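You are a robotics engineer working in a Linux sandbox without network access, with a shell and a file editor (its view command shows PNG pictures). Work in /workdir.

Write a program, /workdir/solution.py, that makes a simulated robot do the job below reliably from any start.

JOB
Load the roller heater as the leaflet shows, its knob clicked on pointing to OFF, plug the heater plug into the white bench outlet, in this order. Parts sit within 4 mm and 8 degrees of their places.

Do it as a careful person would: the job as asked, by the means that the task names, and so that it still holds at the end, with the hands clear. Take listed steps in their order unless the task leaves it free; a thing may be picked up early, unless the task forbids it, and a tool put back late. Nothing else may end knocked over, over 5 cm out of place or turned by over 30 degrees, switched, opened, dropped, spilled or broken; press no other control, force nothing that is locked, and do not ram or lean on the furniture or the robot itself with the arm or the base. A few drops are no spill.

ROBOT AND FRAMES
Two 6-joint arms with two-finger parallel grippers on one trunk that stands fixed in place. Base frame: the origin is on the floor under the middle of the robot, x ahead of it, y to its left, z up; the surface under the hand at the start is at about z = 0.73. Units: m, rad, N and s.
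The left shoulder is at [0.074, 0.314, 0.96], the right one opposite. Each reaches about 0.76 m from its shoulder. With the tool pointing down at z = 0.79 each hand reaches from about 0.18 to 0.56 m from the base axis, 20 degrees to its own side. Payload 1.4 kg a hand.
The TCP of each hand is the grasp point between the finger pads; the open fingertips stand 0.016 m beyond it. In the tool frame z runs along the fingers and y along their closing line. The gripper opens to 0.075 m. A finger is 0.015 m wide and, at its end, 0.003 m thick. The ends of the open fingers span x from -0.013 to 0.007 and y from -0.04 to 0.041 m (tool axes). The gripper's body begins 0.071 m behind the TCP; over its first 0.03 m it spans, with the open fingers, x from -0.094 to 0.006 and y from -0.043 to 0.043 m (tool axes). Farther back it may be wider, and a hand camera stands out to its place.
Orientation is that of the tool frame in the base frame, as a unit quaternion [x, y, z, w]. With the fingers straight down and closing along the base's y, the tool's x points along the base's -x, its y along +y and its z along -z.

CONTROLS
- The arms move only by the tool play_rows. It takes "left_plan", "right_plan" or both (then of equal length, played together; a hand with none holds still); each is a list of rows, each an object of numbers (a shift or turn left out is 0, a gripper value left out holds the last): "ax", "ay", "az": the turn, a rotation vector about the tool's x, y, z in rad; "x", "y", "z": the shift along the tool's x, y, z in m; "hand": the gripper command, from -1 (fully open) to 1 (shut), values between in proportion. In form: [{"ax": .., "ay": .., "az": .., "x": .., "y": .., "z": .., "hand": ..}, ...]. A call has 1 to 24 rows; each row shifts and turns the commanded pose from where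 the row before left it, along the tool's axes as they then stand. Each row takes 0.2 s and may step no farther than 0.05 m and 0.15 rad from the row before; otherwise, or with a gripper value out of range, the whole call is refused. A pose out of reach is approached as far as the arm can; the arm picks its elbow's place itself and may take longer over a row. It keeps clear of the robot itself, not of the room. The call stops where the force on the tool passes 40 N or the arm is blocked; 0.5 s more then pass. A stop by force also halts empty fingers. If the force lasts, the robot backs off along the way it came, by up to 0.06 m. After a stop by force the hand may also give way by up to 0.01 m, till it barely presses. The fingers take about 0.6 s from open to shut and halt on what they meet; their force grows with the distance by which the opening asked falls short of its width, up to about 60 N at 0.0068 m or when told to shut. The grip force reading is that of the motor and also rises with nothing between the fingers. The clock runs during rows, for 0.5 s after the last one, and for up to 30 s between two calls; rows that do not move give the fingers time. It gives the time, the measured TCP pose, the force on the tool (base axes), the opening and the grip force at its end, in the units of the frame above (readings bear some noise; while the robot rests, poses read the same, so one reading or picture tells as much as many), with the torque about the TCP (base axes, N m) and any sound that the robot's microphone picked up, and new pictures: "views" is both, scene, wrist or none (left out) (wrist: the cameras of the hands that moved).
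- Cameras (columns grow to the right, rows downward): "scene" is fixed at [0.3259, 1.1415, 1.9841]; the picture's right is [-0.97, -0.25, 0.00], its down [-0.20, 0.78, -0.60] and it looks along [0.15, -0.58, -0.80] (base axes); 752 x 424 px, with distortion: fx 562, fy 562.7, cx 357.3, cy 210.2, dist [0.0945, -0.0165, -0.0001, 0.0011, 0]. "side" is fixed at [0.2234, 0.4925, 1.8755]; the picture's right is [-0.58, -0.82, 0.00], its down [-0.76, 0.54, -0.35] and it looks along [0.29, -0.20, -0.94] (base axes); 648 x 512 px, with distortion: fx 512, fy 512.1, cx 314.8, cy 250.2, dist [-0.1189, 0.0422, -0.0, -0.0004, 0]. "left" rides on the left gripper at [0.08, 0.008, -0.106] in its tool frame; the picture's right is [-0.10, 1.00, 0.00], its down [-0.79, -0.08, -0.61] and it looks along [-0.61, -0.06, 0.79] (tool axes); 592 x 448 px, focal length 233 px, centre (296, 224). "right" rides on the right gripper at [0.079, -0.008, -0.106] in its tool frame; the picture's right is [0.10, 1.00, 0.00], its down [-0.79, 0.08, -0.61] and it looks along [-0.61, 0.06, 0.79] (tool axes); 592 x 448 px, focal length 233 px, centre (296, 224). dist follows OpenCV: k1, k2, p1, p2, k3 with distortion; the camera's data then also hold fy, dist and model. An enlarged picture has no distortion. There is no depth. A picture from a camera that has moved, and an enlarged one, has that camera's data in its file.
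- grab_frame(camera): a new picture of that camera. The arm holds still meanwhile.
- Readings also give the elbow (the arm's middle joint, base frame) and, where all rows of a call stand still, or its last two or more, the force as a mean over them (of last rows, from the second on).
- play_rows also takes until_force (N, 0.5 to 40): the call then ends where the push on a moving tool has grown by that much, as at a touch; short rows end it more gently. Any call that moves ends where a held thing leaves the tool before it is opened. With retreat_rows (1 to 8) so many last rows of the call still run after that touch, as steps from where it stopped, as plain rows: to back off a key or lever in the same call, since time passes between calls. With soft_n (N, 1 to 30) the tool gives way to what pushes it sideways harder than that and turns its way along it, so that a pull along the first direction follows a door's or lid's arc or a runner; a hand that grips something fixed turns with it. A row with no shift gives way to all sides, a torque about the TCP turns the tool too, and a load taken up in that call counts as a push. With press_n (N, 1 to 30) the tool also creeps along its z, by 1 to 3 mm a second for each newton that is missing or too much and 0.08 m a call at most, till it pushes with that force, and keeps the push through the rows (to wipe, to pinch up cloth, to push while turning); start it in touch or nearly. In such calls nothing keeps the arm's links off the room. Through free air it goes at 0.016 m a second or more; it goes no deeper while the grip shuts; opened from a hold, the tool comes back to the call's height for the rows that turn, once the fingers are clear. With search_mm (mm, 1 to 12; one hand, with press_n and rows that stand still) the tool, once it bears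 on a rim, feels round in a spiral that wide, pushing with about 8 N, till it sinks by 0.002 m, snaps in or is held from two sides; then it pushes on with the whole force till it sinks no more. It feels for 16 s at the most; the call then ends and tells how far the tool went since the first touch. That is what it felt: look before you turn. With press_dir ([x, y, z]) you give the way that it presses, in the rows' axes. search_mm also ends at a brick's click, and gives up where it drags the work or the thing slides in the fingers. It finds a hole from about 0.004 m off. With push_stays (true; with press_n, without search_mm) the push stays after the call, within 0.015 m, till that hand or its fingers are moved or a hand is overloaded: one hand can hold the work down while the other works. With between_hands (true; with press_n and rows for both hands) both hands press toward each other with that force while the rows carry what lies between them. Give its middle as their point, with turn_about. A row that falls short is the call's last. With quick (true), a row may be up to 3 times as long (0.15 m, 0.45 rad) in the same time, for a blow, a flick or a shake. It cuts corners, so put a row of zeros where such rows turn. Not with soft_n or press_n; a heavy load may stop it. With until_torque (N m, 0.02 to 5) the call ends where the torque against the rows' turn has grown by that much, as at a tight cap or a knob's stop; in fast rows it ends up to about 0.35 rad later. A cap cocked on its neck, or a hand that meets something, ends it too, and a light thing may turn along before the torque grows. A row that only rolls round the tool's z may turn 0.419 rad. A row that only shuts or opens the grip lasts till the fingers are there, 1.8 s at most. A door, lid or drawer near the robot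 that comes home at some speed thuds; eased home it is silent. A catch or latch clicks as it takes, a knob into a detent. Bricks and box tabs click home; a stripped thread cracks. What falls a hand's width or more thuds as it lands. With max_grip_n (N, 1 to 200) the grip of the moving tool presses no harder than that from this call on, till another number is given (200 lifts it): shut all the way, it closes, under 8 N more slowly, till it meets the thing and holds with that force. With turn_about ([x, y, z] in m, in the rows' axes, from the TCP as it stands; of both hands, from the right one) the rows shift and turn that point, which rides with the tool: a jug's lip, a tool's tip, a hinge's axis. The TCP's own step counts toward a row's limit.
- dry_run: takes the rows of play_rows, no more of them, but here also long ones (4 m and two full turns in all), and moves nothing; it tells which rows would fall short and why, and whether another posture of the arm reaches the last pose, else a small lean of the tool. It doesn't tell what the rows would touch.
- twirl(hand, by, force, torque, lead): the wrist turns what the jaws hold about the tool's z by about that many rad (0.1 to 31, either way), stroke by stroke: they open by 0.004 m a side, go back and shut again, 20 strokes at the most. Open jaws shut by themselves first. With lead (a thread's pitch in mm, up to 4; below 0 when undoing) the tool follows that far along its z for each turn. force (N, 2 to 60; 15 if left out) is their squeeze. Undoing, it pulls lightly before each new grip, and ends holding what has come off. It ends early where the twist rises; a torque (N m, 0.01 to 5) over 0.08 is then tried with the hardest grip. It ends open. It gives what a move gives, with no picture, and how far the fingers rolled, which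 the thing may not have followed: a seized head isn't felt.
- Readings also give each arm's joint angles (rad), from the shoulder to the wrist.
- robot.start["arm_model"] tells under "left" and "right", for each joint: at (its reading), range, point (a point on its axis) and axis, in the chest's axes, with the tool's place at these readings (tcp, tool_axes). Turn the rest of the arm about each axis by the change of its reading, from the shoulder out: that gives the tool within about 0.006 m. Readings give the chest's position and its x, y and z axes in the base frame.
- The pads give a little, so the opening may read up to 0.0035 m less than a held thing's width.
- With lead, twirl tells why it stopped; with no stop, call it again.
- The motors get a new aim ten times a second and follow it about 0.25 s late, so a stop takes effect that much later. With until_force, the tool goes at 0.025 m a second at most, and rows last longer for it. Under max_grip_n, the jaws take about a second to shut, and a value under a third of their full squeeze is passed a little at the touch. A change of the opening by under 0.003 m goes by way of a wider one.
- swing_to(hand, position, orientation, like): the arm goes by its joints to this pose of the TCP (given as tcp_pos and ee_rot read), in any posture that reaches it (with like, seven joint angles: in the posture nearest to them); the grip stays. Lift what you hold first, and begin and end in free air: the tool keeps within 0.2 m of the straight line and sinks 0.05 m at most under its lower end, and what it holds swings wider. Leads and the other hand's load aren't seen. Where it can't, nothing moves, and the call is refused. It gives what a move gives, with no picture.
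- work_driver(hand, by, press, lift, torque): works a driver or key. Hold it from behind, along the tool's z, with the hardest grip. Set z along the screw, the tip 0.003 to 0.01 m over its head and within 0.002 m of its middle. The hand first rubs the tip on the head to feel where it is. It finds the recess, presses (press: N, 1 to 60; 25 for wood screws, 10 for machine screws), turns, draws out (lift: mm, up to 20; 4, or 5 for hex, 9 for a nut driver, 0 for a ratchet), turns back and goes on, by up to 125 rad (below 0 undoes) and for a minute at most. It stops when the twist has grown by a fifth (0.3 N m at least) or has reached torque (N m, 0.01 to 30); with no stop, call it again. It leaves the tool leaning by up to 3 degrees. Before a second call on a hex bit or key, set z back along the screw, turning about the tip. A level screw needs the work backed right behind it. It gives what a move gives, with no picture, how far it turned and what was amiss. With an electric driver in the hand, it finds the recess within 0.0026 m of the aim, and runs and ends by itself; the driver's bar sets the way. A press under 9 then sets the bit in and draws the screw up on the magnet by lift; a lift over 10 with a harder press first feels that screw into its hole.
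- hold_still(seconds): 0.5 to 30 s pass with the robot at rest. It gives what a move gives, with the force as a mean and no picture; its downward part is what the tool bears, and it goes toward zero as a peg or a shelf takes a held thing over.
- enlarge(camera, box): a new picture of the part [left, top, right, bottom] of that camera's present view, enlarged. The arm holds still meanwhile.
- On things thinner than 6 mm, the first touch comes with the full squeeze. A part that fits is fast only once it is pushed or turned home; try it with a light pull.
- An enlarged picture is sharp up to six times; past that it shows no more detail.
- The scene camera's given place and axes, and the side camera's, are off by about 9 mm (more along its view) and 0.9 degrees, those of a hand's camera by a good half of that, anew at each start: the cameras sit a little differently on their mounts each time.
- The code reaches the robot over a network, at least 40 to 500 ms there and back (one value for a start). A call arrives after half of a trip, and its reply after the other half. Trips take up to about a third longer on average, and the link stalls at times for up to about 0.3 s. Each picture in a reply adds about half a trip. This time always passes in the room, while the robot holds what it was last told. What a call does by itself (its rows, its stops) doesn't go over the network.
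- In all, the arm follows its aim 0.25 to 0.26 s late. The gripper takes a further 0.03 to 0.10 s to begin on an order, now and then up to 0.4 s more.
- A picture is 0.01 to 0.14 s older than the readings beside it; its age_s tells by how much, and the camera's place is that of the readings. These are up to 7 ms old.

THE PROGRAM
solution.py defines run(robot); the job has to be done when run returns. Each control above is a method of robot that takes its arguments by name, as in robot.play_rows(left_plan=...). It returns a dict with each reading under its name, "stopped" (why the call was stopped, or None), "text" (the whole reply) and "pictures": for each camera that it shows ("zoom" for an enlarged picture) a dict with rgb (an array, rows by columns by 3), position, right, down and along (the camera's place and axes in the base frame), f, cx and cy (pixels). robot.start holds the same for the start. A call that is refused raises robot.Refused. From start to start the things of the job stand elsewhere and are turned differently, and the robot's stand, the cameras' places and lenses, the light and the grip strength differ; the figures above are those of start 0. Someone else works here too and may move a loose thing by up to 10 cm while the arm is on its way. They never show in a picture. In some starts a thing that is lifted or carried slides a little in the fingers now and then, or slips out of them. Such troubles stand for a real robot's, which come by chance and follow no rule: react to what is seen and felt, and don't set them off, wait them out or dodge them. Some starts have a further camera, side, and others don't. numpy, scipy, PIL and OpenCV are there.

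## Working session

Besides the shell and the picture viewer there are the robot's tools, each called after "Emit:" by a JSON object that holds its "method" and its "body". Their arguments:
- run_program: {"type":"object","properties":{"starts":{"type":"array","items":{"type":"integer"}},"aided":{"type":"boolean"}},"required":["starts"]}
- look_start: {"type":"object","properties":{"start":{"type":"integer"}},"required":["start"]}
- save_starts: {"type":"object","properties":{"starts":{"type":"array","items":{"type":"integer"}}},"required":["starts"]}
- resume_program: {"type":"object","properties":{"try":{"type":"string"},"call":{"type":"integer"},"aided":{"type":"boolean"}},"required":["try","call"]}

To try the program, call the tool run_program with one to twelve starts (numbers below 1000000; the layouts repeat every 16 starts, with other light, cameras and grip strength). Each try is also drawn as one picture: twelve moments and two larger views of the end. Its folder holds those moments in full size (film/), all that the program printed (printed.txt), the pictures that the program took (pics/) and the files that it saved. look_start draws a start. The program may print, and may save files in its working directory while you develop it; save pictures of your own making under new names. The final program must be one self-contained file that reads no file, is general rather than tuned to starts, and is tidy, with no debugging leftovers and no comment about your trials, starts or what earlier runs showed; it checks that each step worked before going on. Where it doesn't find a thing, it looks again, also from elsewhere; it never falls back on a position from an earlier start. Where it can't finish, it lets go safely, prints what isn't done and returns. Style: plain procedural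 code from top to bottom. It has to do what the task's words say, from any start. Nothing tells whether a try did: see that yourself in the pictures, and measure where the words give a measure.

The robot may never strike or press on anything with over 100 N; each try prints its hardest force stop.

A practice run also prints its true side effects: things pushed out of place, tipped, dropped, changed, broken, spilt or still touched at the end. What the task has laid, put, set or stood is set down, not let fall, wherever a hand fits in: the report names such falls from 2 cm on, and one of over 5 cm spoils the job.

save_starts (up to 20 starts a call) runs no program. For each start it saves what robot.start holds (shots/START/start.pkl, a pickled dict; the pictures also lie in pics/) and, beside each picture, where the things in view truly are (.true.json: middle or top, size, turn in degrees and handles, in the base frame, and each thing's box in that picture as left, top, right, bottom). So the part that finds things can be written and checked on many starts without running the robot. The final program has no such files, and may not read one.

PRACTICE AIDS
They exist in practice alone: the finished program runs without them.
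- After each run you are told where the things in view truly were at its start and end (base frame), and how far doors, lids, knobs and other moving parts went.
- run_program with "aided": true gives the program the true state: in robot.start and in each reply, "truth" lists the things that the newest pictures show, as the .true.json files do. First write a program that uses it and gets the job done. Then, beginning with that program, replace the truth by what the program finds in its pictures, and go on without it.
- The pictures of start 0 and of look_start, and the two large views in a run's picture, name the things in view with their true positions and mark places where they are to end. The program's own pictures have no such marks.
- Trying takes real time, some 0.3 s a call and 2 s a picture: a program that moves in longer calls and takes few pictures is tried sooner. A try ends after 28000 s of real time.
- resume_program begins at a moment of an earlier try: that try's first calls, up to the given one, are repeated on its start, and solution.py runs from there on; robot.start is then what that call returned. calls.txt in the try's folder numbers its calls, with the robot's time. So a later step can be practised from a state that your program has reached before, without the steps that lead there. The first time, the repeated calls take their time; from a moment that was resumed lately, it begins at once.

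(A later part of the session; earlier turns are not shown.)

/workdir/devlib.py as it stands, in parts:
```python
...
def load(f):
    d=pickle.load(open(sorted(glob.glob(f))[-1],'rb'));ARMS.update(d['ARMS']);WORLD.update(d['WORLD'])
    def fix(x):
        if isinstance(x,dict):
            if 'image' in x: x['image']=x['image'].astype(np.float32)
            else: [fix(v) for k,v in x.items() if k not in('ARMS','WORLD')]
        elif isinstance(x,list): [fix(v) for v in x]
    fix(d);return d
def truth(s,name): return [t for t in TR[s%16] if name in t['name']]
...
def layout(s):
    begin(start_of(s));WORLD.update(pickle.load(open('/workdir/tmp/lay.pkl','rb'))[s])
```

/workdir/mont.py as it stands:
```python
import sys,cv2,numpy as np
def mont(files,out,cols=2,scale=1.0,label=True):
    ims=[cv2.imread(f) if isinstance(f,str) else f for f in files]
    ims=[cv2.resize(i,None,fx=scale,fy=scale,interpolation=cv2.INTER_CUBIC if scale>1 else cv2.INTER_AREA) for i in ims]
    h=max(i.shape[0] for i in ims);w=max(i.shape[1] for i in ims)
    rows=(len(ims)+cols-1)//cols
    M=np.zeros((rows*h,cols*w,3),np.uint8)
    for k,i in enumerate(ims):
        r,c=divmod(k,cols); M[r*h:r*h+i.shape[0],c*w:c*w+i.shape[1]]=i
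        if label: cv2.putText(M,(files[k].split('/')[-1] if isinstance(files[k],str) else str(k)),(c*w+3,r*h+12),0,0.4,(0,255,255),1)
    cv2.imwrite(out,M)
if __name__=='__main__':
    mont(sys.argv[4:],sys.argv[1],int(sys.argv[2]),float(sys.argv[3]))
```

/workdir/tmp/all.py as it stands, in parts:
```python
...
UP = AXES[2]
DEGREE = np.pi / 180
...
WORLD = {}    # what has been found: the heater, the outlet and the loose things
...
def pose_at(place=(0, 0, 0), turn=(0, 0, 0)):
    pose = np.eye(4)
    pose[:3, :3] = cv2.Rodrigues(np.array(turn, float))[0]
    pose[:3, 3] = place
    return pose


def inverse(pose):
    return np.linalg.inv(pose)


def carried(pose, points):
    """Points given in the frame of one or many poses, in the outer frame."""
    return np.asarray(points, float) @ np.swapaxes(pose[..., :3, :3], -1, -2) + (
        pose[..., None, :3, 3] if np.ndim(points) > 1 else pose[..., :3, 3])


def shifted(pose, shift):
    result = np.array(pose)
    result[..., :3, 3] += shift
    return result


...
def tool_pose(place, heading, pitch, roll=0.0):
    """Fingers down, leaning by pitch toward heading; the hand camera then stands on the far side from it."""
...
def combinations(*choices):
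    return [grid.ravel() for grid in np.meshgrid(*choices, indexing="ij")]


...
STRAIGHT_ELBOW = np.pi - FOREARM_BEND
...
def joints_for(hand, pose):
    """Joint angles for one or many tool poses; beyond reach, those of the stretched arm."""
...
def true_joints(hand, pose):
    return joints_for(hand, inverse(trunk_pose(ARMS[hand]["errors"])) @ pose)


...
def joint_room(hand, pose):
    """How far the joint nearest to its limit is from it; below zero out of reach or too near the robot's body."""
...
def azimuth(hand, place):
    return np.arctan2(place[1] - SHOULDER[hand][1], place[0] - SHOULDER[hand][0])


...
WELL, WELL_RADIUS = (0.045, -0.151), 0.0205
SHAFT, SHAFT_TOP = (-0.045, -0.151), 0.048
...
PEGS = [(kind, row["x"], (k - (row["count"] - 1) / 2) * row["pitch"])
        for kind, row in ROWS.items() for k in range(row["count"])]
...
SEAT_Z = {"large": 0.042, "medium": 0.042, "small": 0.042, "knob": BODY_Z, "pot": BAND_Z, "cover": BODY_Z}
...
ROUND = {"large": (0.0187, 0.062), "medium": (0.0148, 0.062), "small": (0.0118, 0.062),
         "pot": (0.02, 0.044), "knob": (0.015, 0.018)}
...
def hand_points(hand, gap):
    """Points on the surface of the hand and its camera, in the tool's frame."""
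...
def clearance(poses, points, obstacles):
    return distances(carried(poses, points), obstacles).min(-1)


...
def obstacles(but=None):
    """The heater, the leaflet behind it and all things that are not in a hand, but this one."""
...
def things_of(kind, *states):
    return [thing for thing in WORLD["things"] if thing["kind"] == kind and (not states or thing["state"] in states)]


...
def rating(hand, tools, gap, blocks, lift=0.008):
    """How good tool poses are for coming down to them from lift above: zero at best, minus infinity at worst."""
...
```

View /workdir/tmp/a.png

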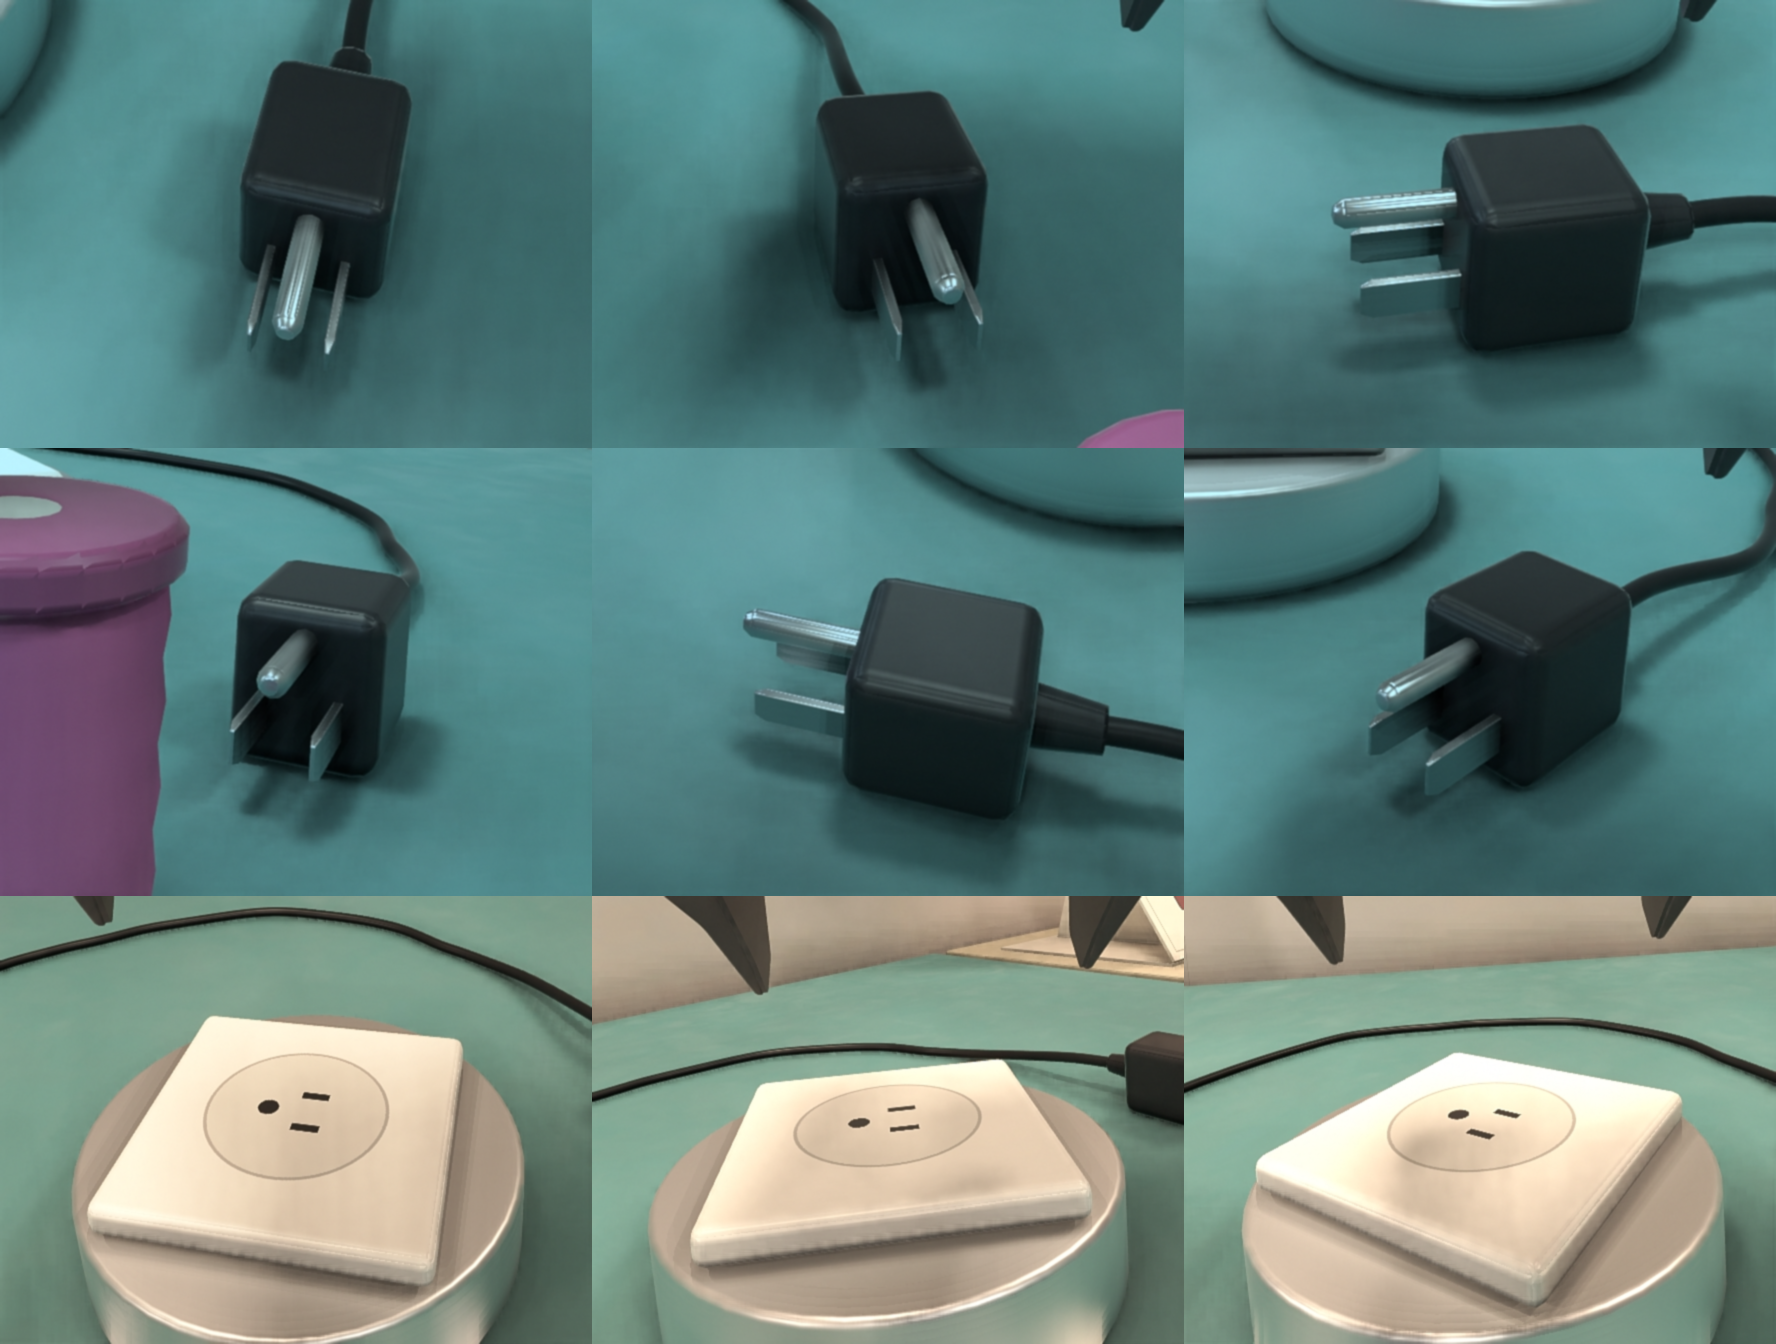

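```bash
cd /workdir; cat > t15.py <<'E'
from devlib import *
from scipy.spatial import cKDTree
def fill():
    for k,x,y in PEGS:
        t=things_of(k,'loose')[0];t.update(pose=WORLD['heater']@pose_at((x,y,.042)),state='placed')
    for k,xy in (('knob',SHAFT),('pot',WELL),('cover',(0,0))):
        things_of(k)[0].update(pose=WORLD['heater']@pose_at((*xy,SEAT_Z[k])),state='placed')
if __name__=='__main__':
  for s in range(16):
    layout(s);fill();o=things_of('outlet')[0]['pose'];pl=things_of('plug')[0];p=pl['pose']
    b=obstacles(but=pl)
    pk=[rating('right',(p@tool_pose((.005,0,.005),np.pi,(90+a)*DEGREE))[None],.04,b)[0] for a in range(20,60,5)]
    fl=[rating('left',(o@tool_pose((0,.003,.025),-np.pi/2,a*DEGREE))[None],.036,b,.04)[0] for a in range(25,60,5)]
    fr=[rating('right',(o@tool_pose((-.003,0,.025),0,a*DEGREE))[None],.036,b,.04)[0] for a in range(25,60,5)]
    print(s,np.round(pk,1),np.round(fl,1),np.round(fr,1))
  G=tool_pose((.005,0,.005),np.pi,130*DEGREE);K=tool_pose((0,.003,.025),-np.pi/2,42*DEGREE)
  x,y,z,h,p,r=combinations((.45,.5,.55),(-.1,-.05,0,.05),(.88,.95),np.arange(-30,121,10),np.arange(20,111,10),np.arange(-120,121,10))
  t0=time.time()
  T=tool_pose(np.c_[x,y,z],h*DEGREE,p*DEGREE,r*DEGREE);P=T@inverse(G);L=P@K
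  room=np.minimum(joint_room('right',T),joint_room('left',L));print(time.time()-t0,(room>0).sum())
  for k in np.argsort(-room)[:25]:
    print(round(room[k],2),x[k],y[k],z[k],h[k],p[k],r[k],joints_for('right',T[k]).round(1),joints_for('left',L[k]).round(1),'cord',P[k,:3,2].round(1),'x',P[k,:3,0].round(1))
E
python t15.py
```

```text
0 [-inf -inf -inf -inf -0.5 -0.4 -0.5 -inf] [-inf -inf -inf -0.5 -0.1 -0.1 -0.2] [-inf -inf -inf -0.9 -0.2 -0.1 -0.1]
1 [-inf -inf -inf -inf -inf -1.2 -0.9 -inf] [-inf -2.9 -0.4 -0.2 -0.1 -0.1 -0.2] [-inf -inf -inf -inf -inf -0.6 -0.1]
2 [-0.8 -0.4 -0.4 -0.3 -0.3 -0.3 -0.3 -3.5] [-inf -inf -inf -inf -2.7 -0.3 -0.2] [-inf -inf -0.5 -0.2 -0.1 -0.1 -0.1]
3 [-inf -inf -inf -inf -0.6 -0.6 -0.7 -inf] [-3.  -0.3 -0.1 -0.1 -0.1 -0.1 -0.2] [-inf -inf -2.3 -0.3 -0.1 -0.1 -0.1]
4 [-inf -inf -inf -0.8 -0.5 -0.4 -0.5 -inf] [-inf -inf -inf -0.6 -0.2 -0.1 -0.1] [-inf -inf -inf -1.1 -0.2 -0.1 -0.1]
5 [-inf -inf -inf -inf -0.4 -0.4 -0.5 -inf] [-inf -inf -0.7 -0.1 -0.1 -0.1 -0.2] [-inf -0.5 -0.1 -0.1 -0.1 -0.1 -0.1]
6 [-inf -inf -inf -inf -0.4 -0.3 -0.4 -inf] [-inf -inf -inf -inf -2.3 -0.3 -0.1] [-inf -inf -0.5 -0.2 -0.1 -0.1 -0.1]
7 [-inf -inf -inf -inf -0.4 -0.3 -0.4 -inf] [-inf -inf -inf -inf -inf -0.4 -0.2] [-inf -inf -0.5 -0.2 -0.1 -0.1 -0.1]
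8 [-inf -inf -inf -inf -inf -inf -inf -inf] [-inf -inf -inf -0.5 -0.1 -0.1 -0.1] [-inf -inf -inf -0.8 -0.2 -0.1 -0.1]
9 [-0.5 -0.4 -0.4 -0.4 -0.3 -0.3 -0.4 -3.8] [-inf -inf -0.7 -0.1 -0.1 -0.1 -0.1] [-inf -0.4 -0.1 -0.1 -0.1 -0.1 -0.1]
10 [-inf -inf -inf -inf -0.5 -0.5 -0.6 -inf] [-inf -2.5 -0.3 -0.2 -0.1 -0.1 -0.2] [-inf -inf -inf -inf -inf -0.6 -0.1]
11 [-0.4 -0.4 -0.4 -0.4 -0.3 -0.3 -0.4 -inf] [-inf -inf -inf -0.6 -0.1 -0.1 -0.1] [-1.  -0.2 -0.1 -0.1 -0.1 -0.1 -0.1]
12 [-inf -0.8 -0.5 -0.4 -0.4 -0.3 -0.4 -3.8] [-inf -inf -2.6 -0.3 -0.1 -0.1 -0.2] [-inf -inf -inf -0.7 -0.2 -0.1 -0.1]
13 [-0.5 -0.4 -0.4 -0.4 -0.3 -0.3 -0.4 -inf] [-inf -inf -0.7 -0.2 -0.1 -0.1 -0.2] [-inf -0.5 -0.1 -0.1 -0.1 -0.1 -0.1]
14 [-inf -inf -inf -inf -0.3 -0.3 -0.4 -inf] [-inf -inf -inf -inf -2.1 -0.3 -0.2] [-inf -inf -0.5 -0.2 -0.1 -0.1 -0.1]
15 [-inf -1.6 -0.6 -0.4 -0.4 -0.3 -0.4 -3.7] [-inf -inf -inf -1.  -0.2 -0.1 -0.1] [-inf -inf -inf -2.3 -0.3 -0.1 -0.1]
2.074535846710205 285
0.31 0.45 -0.05 0.95 20 80 -100 [ 0.8  0.4  0.7 -1.1 -0.5 -1.7] [-0.4  1.   2.1  1.1 -1.1 -1.6] cord [ 0.3  0.9 -0.2] x [-0.9  0.3  0. ]
0.3 0.45 0.05 0.95 30 80 -100 [ 0.9  0.5  0.9 -1.  -0.4 -1.7] [-0.2  0.7  1.7  1.  -1.1 -1.6] cord [ 0.2  1.  -0.2] x [-1.   0.2  0. ]
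0.28 0.5 0.05 0.88 30 80 -100 [ 0.8  0.8  1.1 -1.1 -0.3 -1.7] [-0.1  1.1  2.   1.  -1.1 -1.5] cord [ 0.2  1.  -0.2] x [-1.   0.2  0. ]
0.26 0.45 0.0 0.88 30 70 -90 [ 0.8  0.6  0.8 -0.9 -0.3 -1.5] [-0.3  1.   1.9  1.  -1.1 -1.7] cord [ 0.1  1.  -0.2] x [-0.9  0.2  0.3]
0.26 0.45 0.05 0.88 30 80 -90 [ 0.9  0.8  1.  -1.2 -0.4 -1.5] [-0.2  0.9  1.8  1.  -0.9 -1.5] cord [ 0.2  1.  -0.1] x [-1.   0.2  0.1]
0.25 0.45 0.05 0.95 30 70 -100 [ 0.9  0.4  1.  -0.6 -0.4 -1.6] [-0.1  0.8  1.8  1.2 -1.2 -1.5] cord [ 0.1  0.9 -0.3] x [-1.   0.2  0.2]
0.25 0.45 0.05 0.88 30 70 -100 [ 0.9  0.7  1.  -0.9 -0.4 -1.6] [-0.1  1.   1.7  1.  -1.2 -1.5] cord [ 0.1  0.9 -0.3] x [-1.   0.2  0.2]
0.24 0.5 0.05 0.95 30 80 -100 [ 0.8  0.6  1.1 -0.9 -0.3 -1.7] [-0.1  1.   2.1  1.2 -1.1 -1.5] cord [ 0.2  1.  -0.2] x [-1.   0.2  0. ]
0.24 0.45 -0.05 0.88 20 70 -100 [ 0.8  0.5  0.7 -1.  -0.4 -1.6] [-0.4  1.2  2.2  1.1 -1.2 -1.6] cord [ 0.3  0.9 -0.3] x [-0.9  0.3  0.2]
0.23 0.5 0.05 0.88 40 60 -90 [ 0.8  0.6  1.2 -0.5 -0.1 -1.5] [-0.1  1.1  2.   1.1 -1.2 -1.7] cord [-0.1  0.9 -0.3] x [-0.9  0.1  0.4]
0.23 0.45 0.05 0.88 30 80 -100 [ 0.9  0.8  1.  -1.2 -0.4 -1.7] [-0.2  0.9  1.6  0.8 -1.1 -1.6] cord [ 0.2  1.  -0.2] x [-1.   0.2  0. ]
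0.23 0.5 0.0 0.88 30 80 -90 [ 0.7  0.8  0.9 -1.2 -0.2 -1.5] [-0.3  1.1  2.2  1.1 -1.  -1.7] cord [ 0.2  1.  -0.1] x [-1.   0.2  0.1]
0.22 0.5 0.05 0.88 30 70 -100 [ 0.8  0.7  1.1 -0.8 -0.3 -1.6] [-0.1  1.2  2.2  1.2 -1.2 -1.5] cord [ 0.1  0.9 -0.3] x [-1.   0.2  0.2]
0.22 0.45 0.05 0.88 30 70 -90 [ 0.9  0.6  1.  -0.8 -0.4 -1.4] [-0.2  1.   1.9  1.2 -1.1 -1.5] cord [ 0.1  1.  -0.2] x [-0.9  0.2  0.3]
0.22 0.5 0.0 0.95 30 80 -100 [ 0.7  0.5  0.9 -1.  -0.2 -1.7] [-0.2  0.9  2.1  1.  -1.1 -1.7] cord [ 0.2  1.  -0.2] x [-1.   0.2  0. ]
0.22 0.45 0.0 0.95 30 70 -90 [ 0.8  0.3  0.9 -0.7 -0.3 -1.5] [-0.3  0.9  2.   1.2 -1.1 -1.7] cord [ 0.1  1.  -0.2] x [-0.9  0.2  0.3]
0.22 0.5 0.0 0.95 30 70 -100 [ 0.7  0.4  1.  -0.6 -0.2 -1.7] [-0.2  1.   2.1  1.1 -1.2 -1.7] cord [ 0.1  0.9 -0.3] x [-1.   0.2  0.2]
0.22 0.45 0.0 0.95 30 80 -90 [ 0.8  0.4  0.8 -1.  -0.3 -1.5] [-0.3  0.8  1.9  1.1 -1.  -1.7] cord [ 0.2  1.  -0.1] x [-1.   0.2  0.1]
0.22 0.5 0.0 0.88 30 70 -100 [ 0.7  0.6  1.  -0.9 -0.2 -1.7] [-0.2  1.2  2.1  0.9 -1.2 -1.7] cord [ 0.1  0.9 -0.3] x [-1.   0.2  0.2]
0.21 0.45 0.05 0.95 30 80 -90 [ 0.9  0.5  1.  -0.9 -0.4 -1.5] [-0.2  0.8  1.9  1.2 -0.9 -1.5] cord [ 0.2  1.  -0.1] x [-1.   0.2  0.1]
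0.21 0.45 0.05 0.88 30 80 -80 [ 0.9  0.7  1.  -1.2 -0.4 -1.3] [-0.2  0.9  1.9  1.2 -0.8 -1.6] cord [0.2 1.  0. ] x [-1.   0.2  0.2]
0.2 0.5 0.05 0.95 30 90 -100 [ 0.8  0.7  1.1 -1.2 -0.3 -1.7] [-0.1  0.9  2.   1.  -1.  -1.5] cord [ 0.2  1.  -0.1] x [-1.   0.2 -0.1]
0.2 0.5 0.0 0.88 30 80 -100 [ 0.7  0.8  0.9 -1.2 -0.2 -1.7] [-0.2  1.1  2.   0.8 -1.1 -1.7] cord [ 0.2  1.  -0.2] x [-1.   0.2  0. ]
0.19 0.45 0.0 0.88 30 60 -90 [ 0.8  0.5  0.9 -0.6 -0.3 -1.4] [-0.3  1.1  2.   1.3 -1.2 -1.6] cord [ 0.1  0.9 -0.3] x [-0.9  0.2  0.4]
0.19 0.45 0.0 0.88 20 80 -100 [ 0.9  0.7  0.9 -1.3 -0.6 -1.6] [-0.3  1.1  2.   1.1 -1.1 -1.4] cord [ 0.3  0.9 -0.2] x [-0.9  0.3  0. ]
```

```bash
cd /workdir; cat > t16.py <<'E'
from t15 import *
for s in (8,1,10):
    layout(s);fill();o=things_of('outlet')[0]['pose'];pl=things_of('plug')[0];p=pl['pose']
    b=obstacles(but=pl);print(s,carried(inverse(p),o[:3,3]))
    for gap in (.039,.033,.030):
      for hx in (.005,.009):
        print(gap,hx,[ (round(float(clearance(T,hand_points('right',gap),b))*1e3,1),round(float(joint_room('right',T)),2)) for a in range(30,60,5) for T in [p@tool_pose((hx,0,.005),np.pi,(90+a)*DEGREE)]])
d=pickle.load(open(sorted(glob.glob(f'runs/012_start8/d*world.pkl'))[-1],'rb'))
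print([ (t['kind'],t['pose'][:3,3]) for t in d['WORLD']['things'] if t['kind'] in('plug','outlet')])
im=cv2.imread('shots/8/pics/'+sorted(f for f in __import__('os').listdir('shots/8/pics') if 'right' in f and f.endswith('png'))[0]);cv2.imwrite('tmp/a.png',cv2.resize(im[::-1,::-1],None,fx=2,fy=2))
E
python t16.py; ls shots/8/pics runs/012_start8 runs/010_start8
```

```text
8 [ 0.023 -0.086  0.006]
0.039 0.005 [(-0.2, 0.41), (-0.4, 0.6), (-0.6, 0.75), (-0.8, 0.87), (-1.6, 0.89), (-1.4, 0.83)]
0.039 0.009 [(0.0, 0.41), (0.1, 0.6), (0.1, 0.75), (0.2, 0.87), (0.2, 0.89), (0.2, 0.83)]
0.033 0.005 [(1.2, 0.41), (1.5, 0.6), (1.7, 0.75), (1.0, 0.87), (1.2, 0.89), (1.0, 0.83)]
0.033 0.009 [(3.0, 0.41), (3.0, 0.6), (3.1, 0.75), (3.1, 0.87), (2.6, 0.89), (1.6, 0.83)]
0.03 0.005 [(1.2, 0.41), (1.5, 0.6), (1.9, 0.75), (2.4, 0.87), (2.7, 0.89), (1.0, 0.83)]
0.03 0.009 [(4.4, 0.41), (4.5, 0.6), (4.6, 0.75), (4.6, 0.87), (3.5, 0.89), (2.9, 0.83)]
1 [ 0.023 -0.102 -0.031]
0.039 0.005 [(1.2, -1.0), (1.5, -1.0), (1.9, -1.0), (2.5, 0.3), (3.1, 0.49), (1.0, 0.62)]
0.039 0.009 [(5.2, -1.0), (5.5, -1.0), (5.9, -1.0), (6.5, 0.3), (7.1, 0.49), (5.0, 0.63)]
0.033 0.005 [(1.2, -1.0), (1.5, -1.0), (1.9, -1.0), (2.5, 0.3), (3.1, 0.49), (1.0, 0.62)]
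0.033 0.009 [(5.2, -1.0), (5.5, -1.0), (5.9, -1.0), (6.5, 0.3), (7.1, 0.49), (5.0, 0.63)]
0.03 0.005 [(1.2, -1.0), (1.5, -1.0), (1.9, -1.0), (2.5, 0.3), (3.1, 0.49), (1.0, 0.62)]
0.03 0.009 [(5.2, -1.0), (5.5, -1.0), (5.9, -1.0), (6.5, 0.3), (7.1, 0.49), (5.0, 0.63)]
10 [ 0.023 -0.121  0.034]
0.039 0.005 [(1.1, 0.51), (1.4, 0.67), (1.9, 0.8), (2.4, 0.85), (3.1, 0.83), (0.8, 0.79)]
0.039 0.009 [(5.1, 0.51), (5.4, 0.67), (5.9, 0.8), (6.4, 0.85), (7.1, 0.83), (4.8, 0.79)]
0.033 0.005 [(1.1, 0.51), (1.4, 0.67), (1.9, 0.8), (2.4, 0.85), (3.1, 0.83), (0.8, 0.79)]
0.033 0.009 [(5.1, 0.51), (5.4, 0.67), (5.9, 0.8), (6.4, 0.85), (7.1, 0.83), (4.8, 0.79)]
0.03 0.005 [(1.1, 0.51), (1.4, 0.67), (1.9, 0.8), (2.4, 0.85), (3.1, 0.83), (0.8, 0.79)]
0.03 0.009 [(5.1, 0.51), (5.4, 0.67), (5.9, 0.8), (6.4, 0.85), (7.1, 0.83), (4.8, 0.79)]
runs/010_start8:
calls.txt
d0058_survey.pkl
d0058_world.pkl
film
film.png
log.txt
pics
printed.txt
solution.py

runs/012_start8:
calls.txt
d0079_x.pkl
film
film.png
log.txt
pics
printed.txt
solution.py

shots/8/pics:
000_left.json
000_left.png
000_left.true.json
000_right.json
000_right.png
000_right.true.json
000_scene.json
000_scene.png
000_scene.true.json
000_side.json
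000_side.png
000_side.true.jsonTraceback (most recent call last):
  File "/workdir/t16.py", line 8, in <module>
    d=pickle.load(open(sorted(glob.glob(f'runs/012_start8/d*world.pkl'))[-1],'rb'))
                       ~~~~~~~~~~~~~~~~~~~~~~~~~~~~~~~~~~~~~~~~~~~~~~~~~^^^^
IndexError: list index out of range
```

```bash
cd /workdir; grep -n "text:" runs/016_start9/log.txt | cut -c1-330 | head; grep -n -B12 -A3 "held thing left" runs/016_start9/log.txt | cut -c1-200; sed -n '/^#\?1[0-9][0-9]/p' runs/016_start9/calls.txt | tail -5 | cut -c1-200; tail -30 runs/016_start13/log.txt | cut -c1-260
```

```text
81: 302.8 #167 c46   text: heard: thud | stopped in row 11 (left hand): the held thing left the tool; the commanded pose is now the measured one
69- 265.6 #150 c42 settle right 1 [ 0.56 -0.17 -1.36 -0.11 -0.61  0.05]
70- 267.2 #151 c42 grip 35.6 37.4 [ 0.29 -0.15  1.33 -1.49 -3.89 -1.35]
71- 267.2 #151 c42 tool_for -0.0507
72- 273.3 #154 c43 load 0.9111 [ -0.13   0.04  -0.34   1.85 -11.1   -1.18] 35.6
73- 275.4 #155 c43 settle right 0 [ 0.19  1.62 -2.58  1.82  1.55 -0.55]
74- 276.8 #156 c43 set down [ 0.71 -0.52  0.78  1.51 -2.85  0.26] [-0.6 -0.3  0. ]
75- 279.4 #158 c44 load_part large -1.4855
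76- 279.4 #158 c45 approach left large [390. 100. 730.] -1.4855 34.0
77- 294.6 #163 c45 hover 0.9839 [ 0.18 -1.17  0.83]
78- 298.3 #165 c45 settle left 0 [-1.6  -0.36 -2.77  4.57 -0.2  -5.54]
79- 299.9 #166 c45 grip 36.7 37.4 [ 1.82  0.37  2.17 -0.5  -4.02  4.83]
80- 299.9 #166 c45 tool_for -1.1024
81: 302.8 #167 c46   text: heard: thud | stopped in row 11 (left hand): the held thing left the tool; the commanded pose is now the measured one
82: 302.8 #167 c46 resync left stopped in row 11 (left hand): the held thing left the tool; the commanded pose is now the measured one True [ 3.  -1.2  0.8]
83- 302.8 #167 c46 loaded False
84- 302.8 #167 c46 end
163 294.7 s grab_frame
164 296.5 s play_rows
165 298.3 s play_rows
166 299.9 s play_rows
167 302.8 s play_rows
 815.8 #377 c77   text: the left tool went since the first touch: [0.0003, -0.0001, 0.0004]
 815.8 #377 c77 resync left None False [-3.8  0.8  5.6]
 815.8 #377 c77 felt [  2.19   0.75  -0.24   8.06 -21.11  18.87] [-3.8  0.8  5.6]
 820.3 #381 c77 heater 0.6364 [-0.18  0.25  1.2  -0.7   0.93  1.54]
 820.3 #381 c77 sits 0.7432 [ 1.56 -0.36  0.66 -0.13 -3.58  0.12]
 820.3 #381 c77 load_part cover -1.7814
 820.3 #381 c77 approach left cover [557.81 624.75 727.66] -1.7814 39.8215
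 826.8 #382 c78 renew [ 10.    -0.74 -15.94  -6.11  16.32 -18.99]
 828.0 #383 c78 renewed [ 0.7  -2.33 -2.04 -1.83  3.57 -6.12]
 829.5 #385 c78 hover 0.7647 [23.03 82.32  1.19]
 829.5 #385 c78 approach left cover [580.84 707.07 728.85] -6.3199 55.9054
 837.7 #388 c79 hover 0.7222 [6.27 4.26 0.78]
 837.7 #388 c79 approach left cover [587.11 711.33 729.63] -7.0199 55.6599
 841.9 #391 c80 hover 0.8495 [ 0.45 -0.44  0.32]
 846.3 #393 c80 settle left 0 [ 3.76 -1.32  4.11  4.95 -8.37 -1.77]
 848.2 #394 c80 settle left 1 [-1.02 -0.28 -1.38  3.75  2.31 -0.99]
 850.1 #395 c80 grip 15.8 15.0 [ 0.65  0.61  3.3   4.25 -0.49  5.19]
 850.1 #395 c80 tool_for -2.8982
 858.8 #399 c80 load 0.7241 [  3.54  -2.11  -1.3  -10.84   1.07  -1.15] 15.8
 858.8 #399 c80 heater 0.6667 [ 0.17  1.11  1.74  0.4   0.15 -0.14]
 861.1 #400 c80 settle left 0 [  2.67   4.18  11.43  18.38 -27.37  -3.42]
 863.2 #401 c80 settle left 1 [-0.35  1.54  2.73 13.97 -8.78  3.29]
 865.2 #402 c80 settle left 2 [ 0.61 -0.36  3.26  1.43 -7.72  3.14]
 867.1 #403 c80 settle left 3 [-0.51 -0.29 -2.49  1.25 -0.7   1.49]
 868.8 #404 c80 lower 0.054 [ 0.13  0.41 56.1  -1.97  0.08 -1.22] [ 0.5 -0.1 -1.4]
 871.8 #405 c80 lower -0.001 [ -0.12   1.05   5.6   -3.13 -15.13  -1.43] [ 0.1 -0.5 -1.7]
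 876.6 #409 c80 heater 0.75 [ 0.24  1.13  0.9  -0.03  0.02 -0.01]
 876.6 #409 c81 sits 0.9091 [-1.23 -0.45 -1.82 -6.63  6.16  2.29]
 876.6 #409 c81 loaded True
 876.6 #409 c81 end
```

```bash
cd /workdir; cat > t17.py <<'E'
from devlib import *
print([(t['name'],np.round(t['centre'],3)) for t in truth(13,'cover')])
for s in range(16):
    layout(s)
    for t in WORLD['things']:
        if t['kind'] in ROUND and t['pose'][0,3]>.68:
            b=obstacles(but=t);p=t['pose'][:3,3];o=[]
            for roll in (0,15,25,35):
                h,pt,r,be,dn=combinations(np.arange(-60,61,4),np.arange(30,75,2),(roll,-roll),(.005,.01),(.012,.006))
                T=tool_pose(p+np.outer(ROUND[t['kind']][1]-dn,UP),azimuth('left',p)+h*DEGREE,pt*DEGREE,r*DEGREE);T=shifted(T,-be[:,None]*T[:,:3,2])
                R=rating('left',T,2*ROUND[t['kind']][0]+.014,b);k=R.argmax()
                o.append('%d: %.1f h%d p%d r%d c%.0f e%.2f'%(roll,R[k],h[k],pt[k],r[k],1e3*clearance(T[k],hand_points('left',.045),b),STRAIGHT_ELBOW-true_joints('left',T[k])[2]))
            print(s,t['kind'],p[:2],round(np.hypot(p[0]-.06,p[1]-.3),3),*o,sep=' | ')
E
python t17.py
```

```text
[('clear roller cover', array([0.577, 0.608, 0.779]))]
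1 | large | [0.713 0.347] | 0.655 | 0: -0.9 h4 p44 r0 c8 e0.58 | 15: -0.9 h12 p48 r15 c6 e0.71 | 25: -1.0 h16 p50 r25 c7 e0.73 | 35: -1.4 h20 p52 r35 c4 e0.74
1 | medium | [0.737 0.131] | 0.698 | 0: -0.1 h4 p64 r0 c17 e0.82 | 15: -0.1 h-4 p62 r-15 c14 e0.77 | 25: -0.2 h-12 p64 r-25 c15 e0.75 | 35: -0.2 h-16 p66 r-35 c15 e0.73
4 | medium | [0.764 0.182] | 0.714 | 0: -4.6 h8 p56 r0 c3 e0.24 | 15: -2.7 h4 p56 r-15 c5 e0.32 | 25: -1.2 h32 p66 r-25 c7 e0.49 | 35: -0.6 h28 p66 r-35 c11 e0.64
5 | large | [0.719 0.15 ] | 0.676 | 0: -0.3 h12 p52 r0 c14 e0.64 | 15: -0.2 h8 p52 r-15 c16 e0.70 | 25: -0.2 h4 p52 r-25 c17 e0.73 | 35: -0.2 h0 p54 r-35 c16 e0.80
6 | small | [0.695 0.02 ] | 0.694 | 0: -0.2 h20 p64 r0 c16 e0.75 | 15: -0.1 h12 p64 r-15 c19 e0.86 | 25: -0.1 h8 p64 r-25 c19 e0.89 | 35: -0.2 h0 p62 r-35 c16 e0.84
8 | large | [0.687 0.092] | 0.661 | 0: -0.1 h16 p60 r0 c19 e1.00 | 15: -0.1 h8 p60 r-15 c23 e1.06 | 25: -0.1 h4 p52 r25 c22 e0.85 | 35: -0.1 h8 p54 r35 c23 e0.89
8 | medium | [ 0.685 -0.169] | 0.781 | 0: -inf h-60 p30 r0 c30 e0.00 | 15: -inf h-60 p30 r15 c30 e0.00 | 25: -inf h-60 p30 r25 c30 e0.00 | 35: -inf h-60 p30 r35 c30 e0.00
10 | medium | [0.739 0.278] | 0.679 | 0: -0.3 h8 p52 r0 c15 e0.63 | 15: -0.2 h4 p52 r-15 c15 e0.66 | 25: -0.2 h0 p52 r-25 c16 e0.67 | 35: -0.3 h-8 p54 r-35 c16 e0.70
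14 | medium | [0.781 0.141] | 0.738 | 0: -inf h-60 p30 r0 c-17 e0.00 | 15: -inf h-60 p30 r15 c-12 e0.00 | 25: -inf h-60 p30 r25 c-10 e0.00 | 35: -1.7 h-32 p74 r35 c9 e0.37
15 | medium | [0.721 0.242] | 0.664 | 0: -0.8 h28 p52 r0 c8 e0.59 | 15: -0.9 h32 p54 r15 c13 e0.49 | 25: -1.3 h24 p46 r-25 c6 e0.55 | 35: -1.8 h16 p52 r35 c3 e0.70
```

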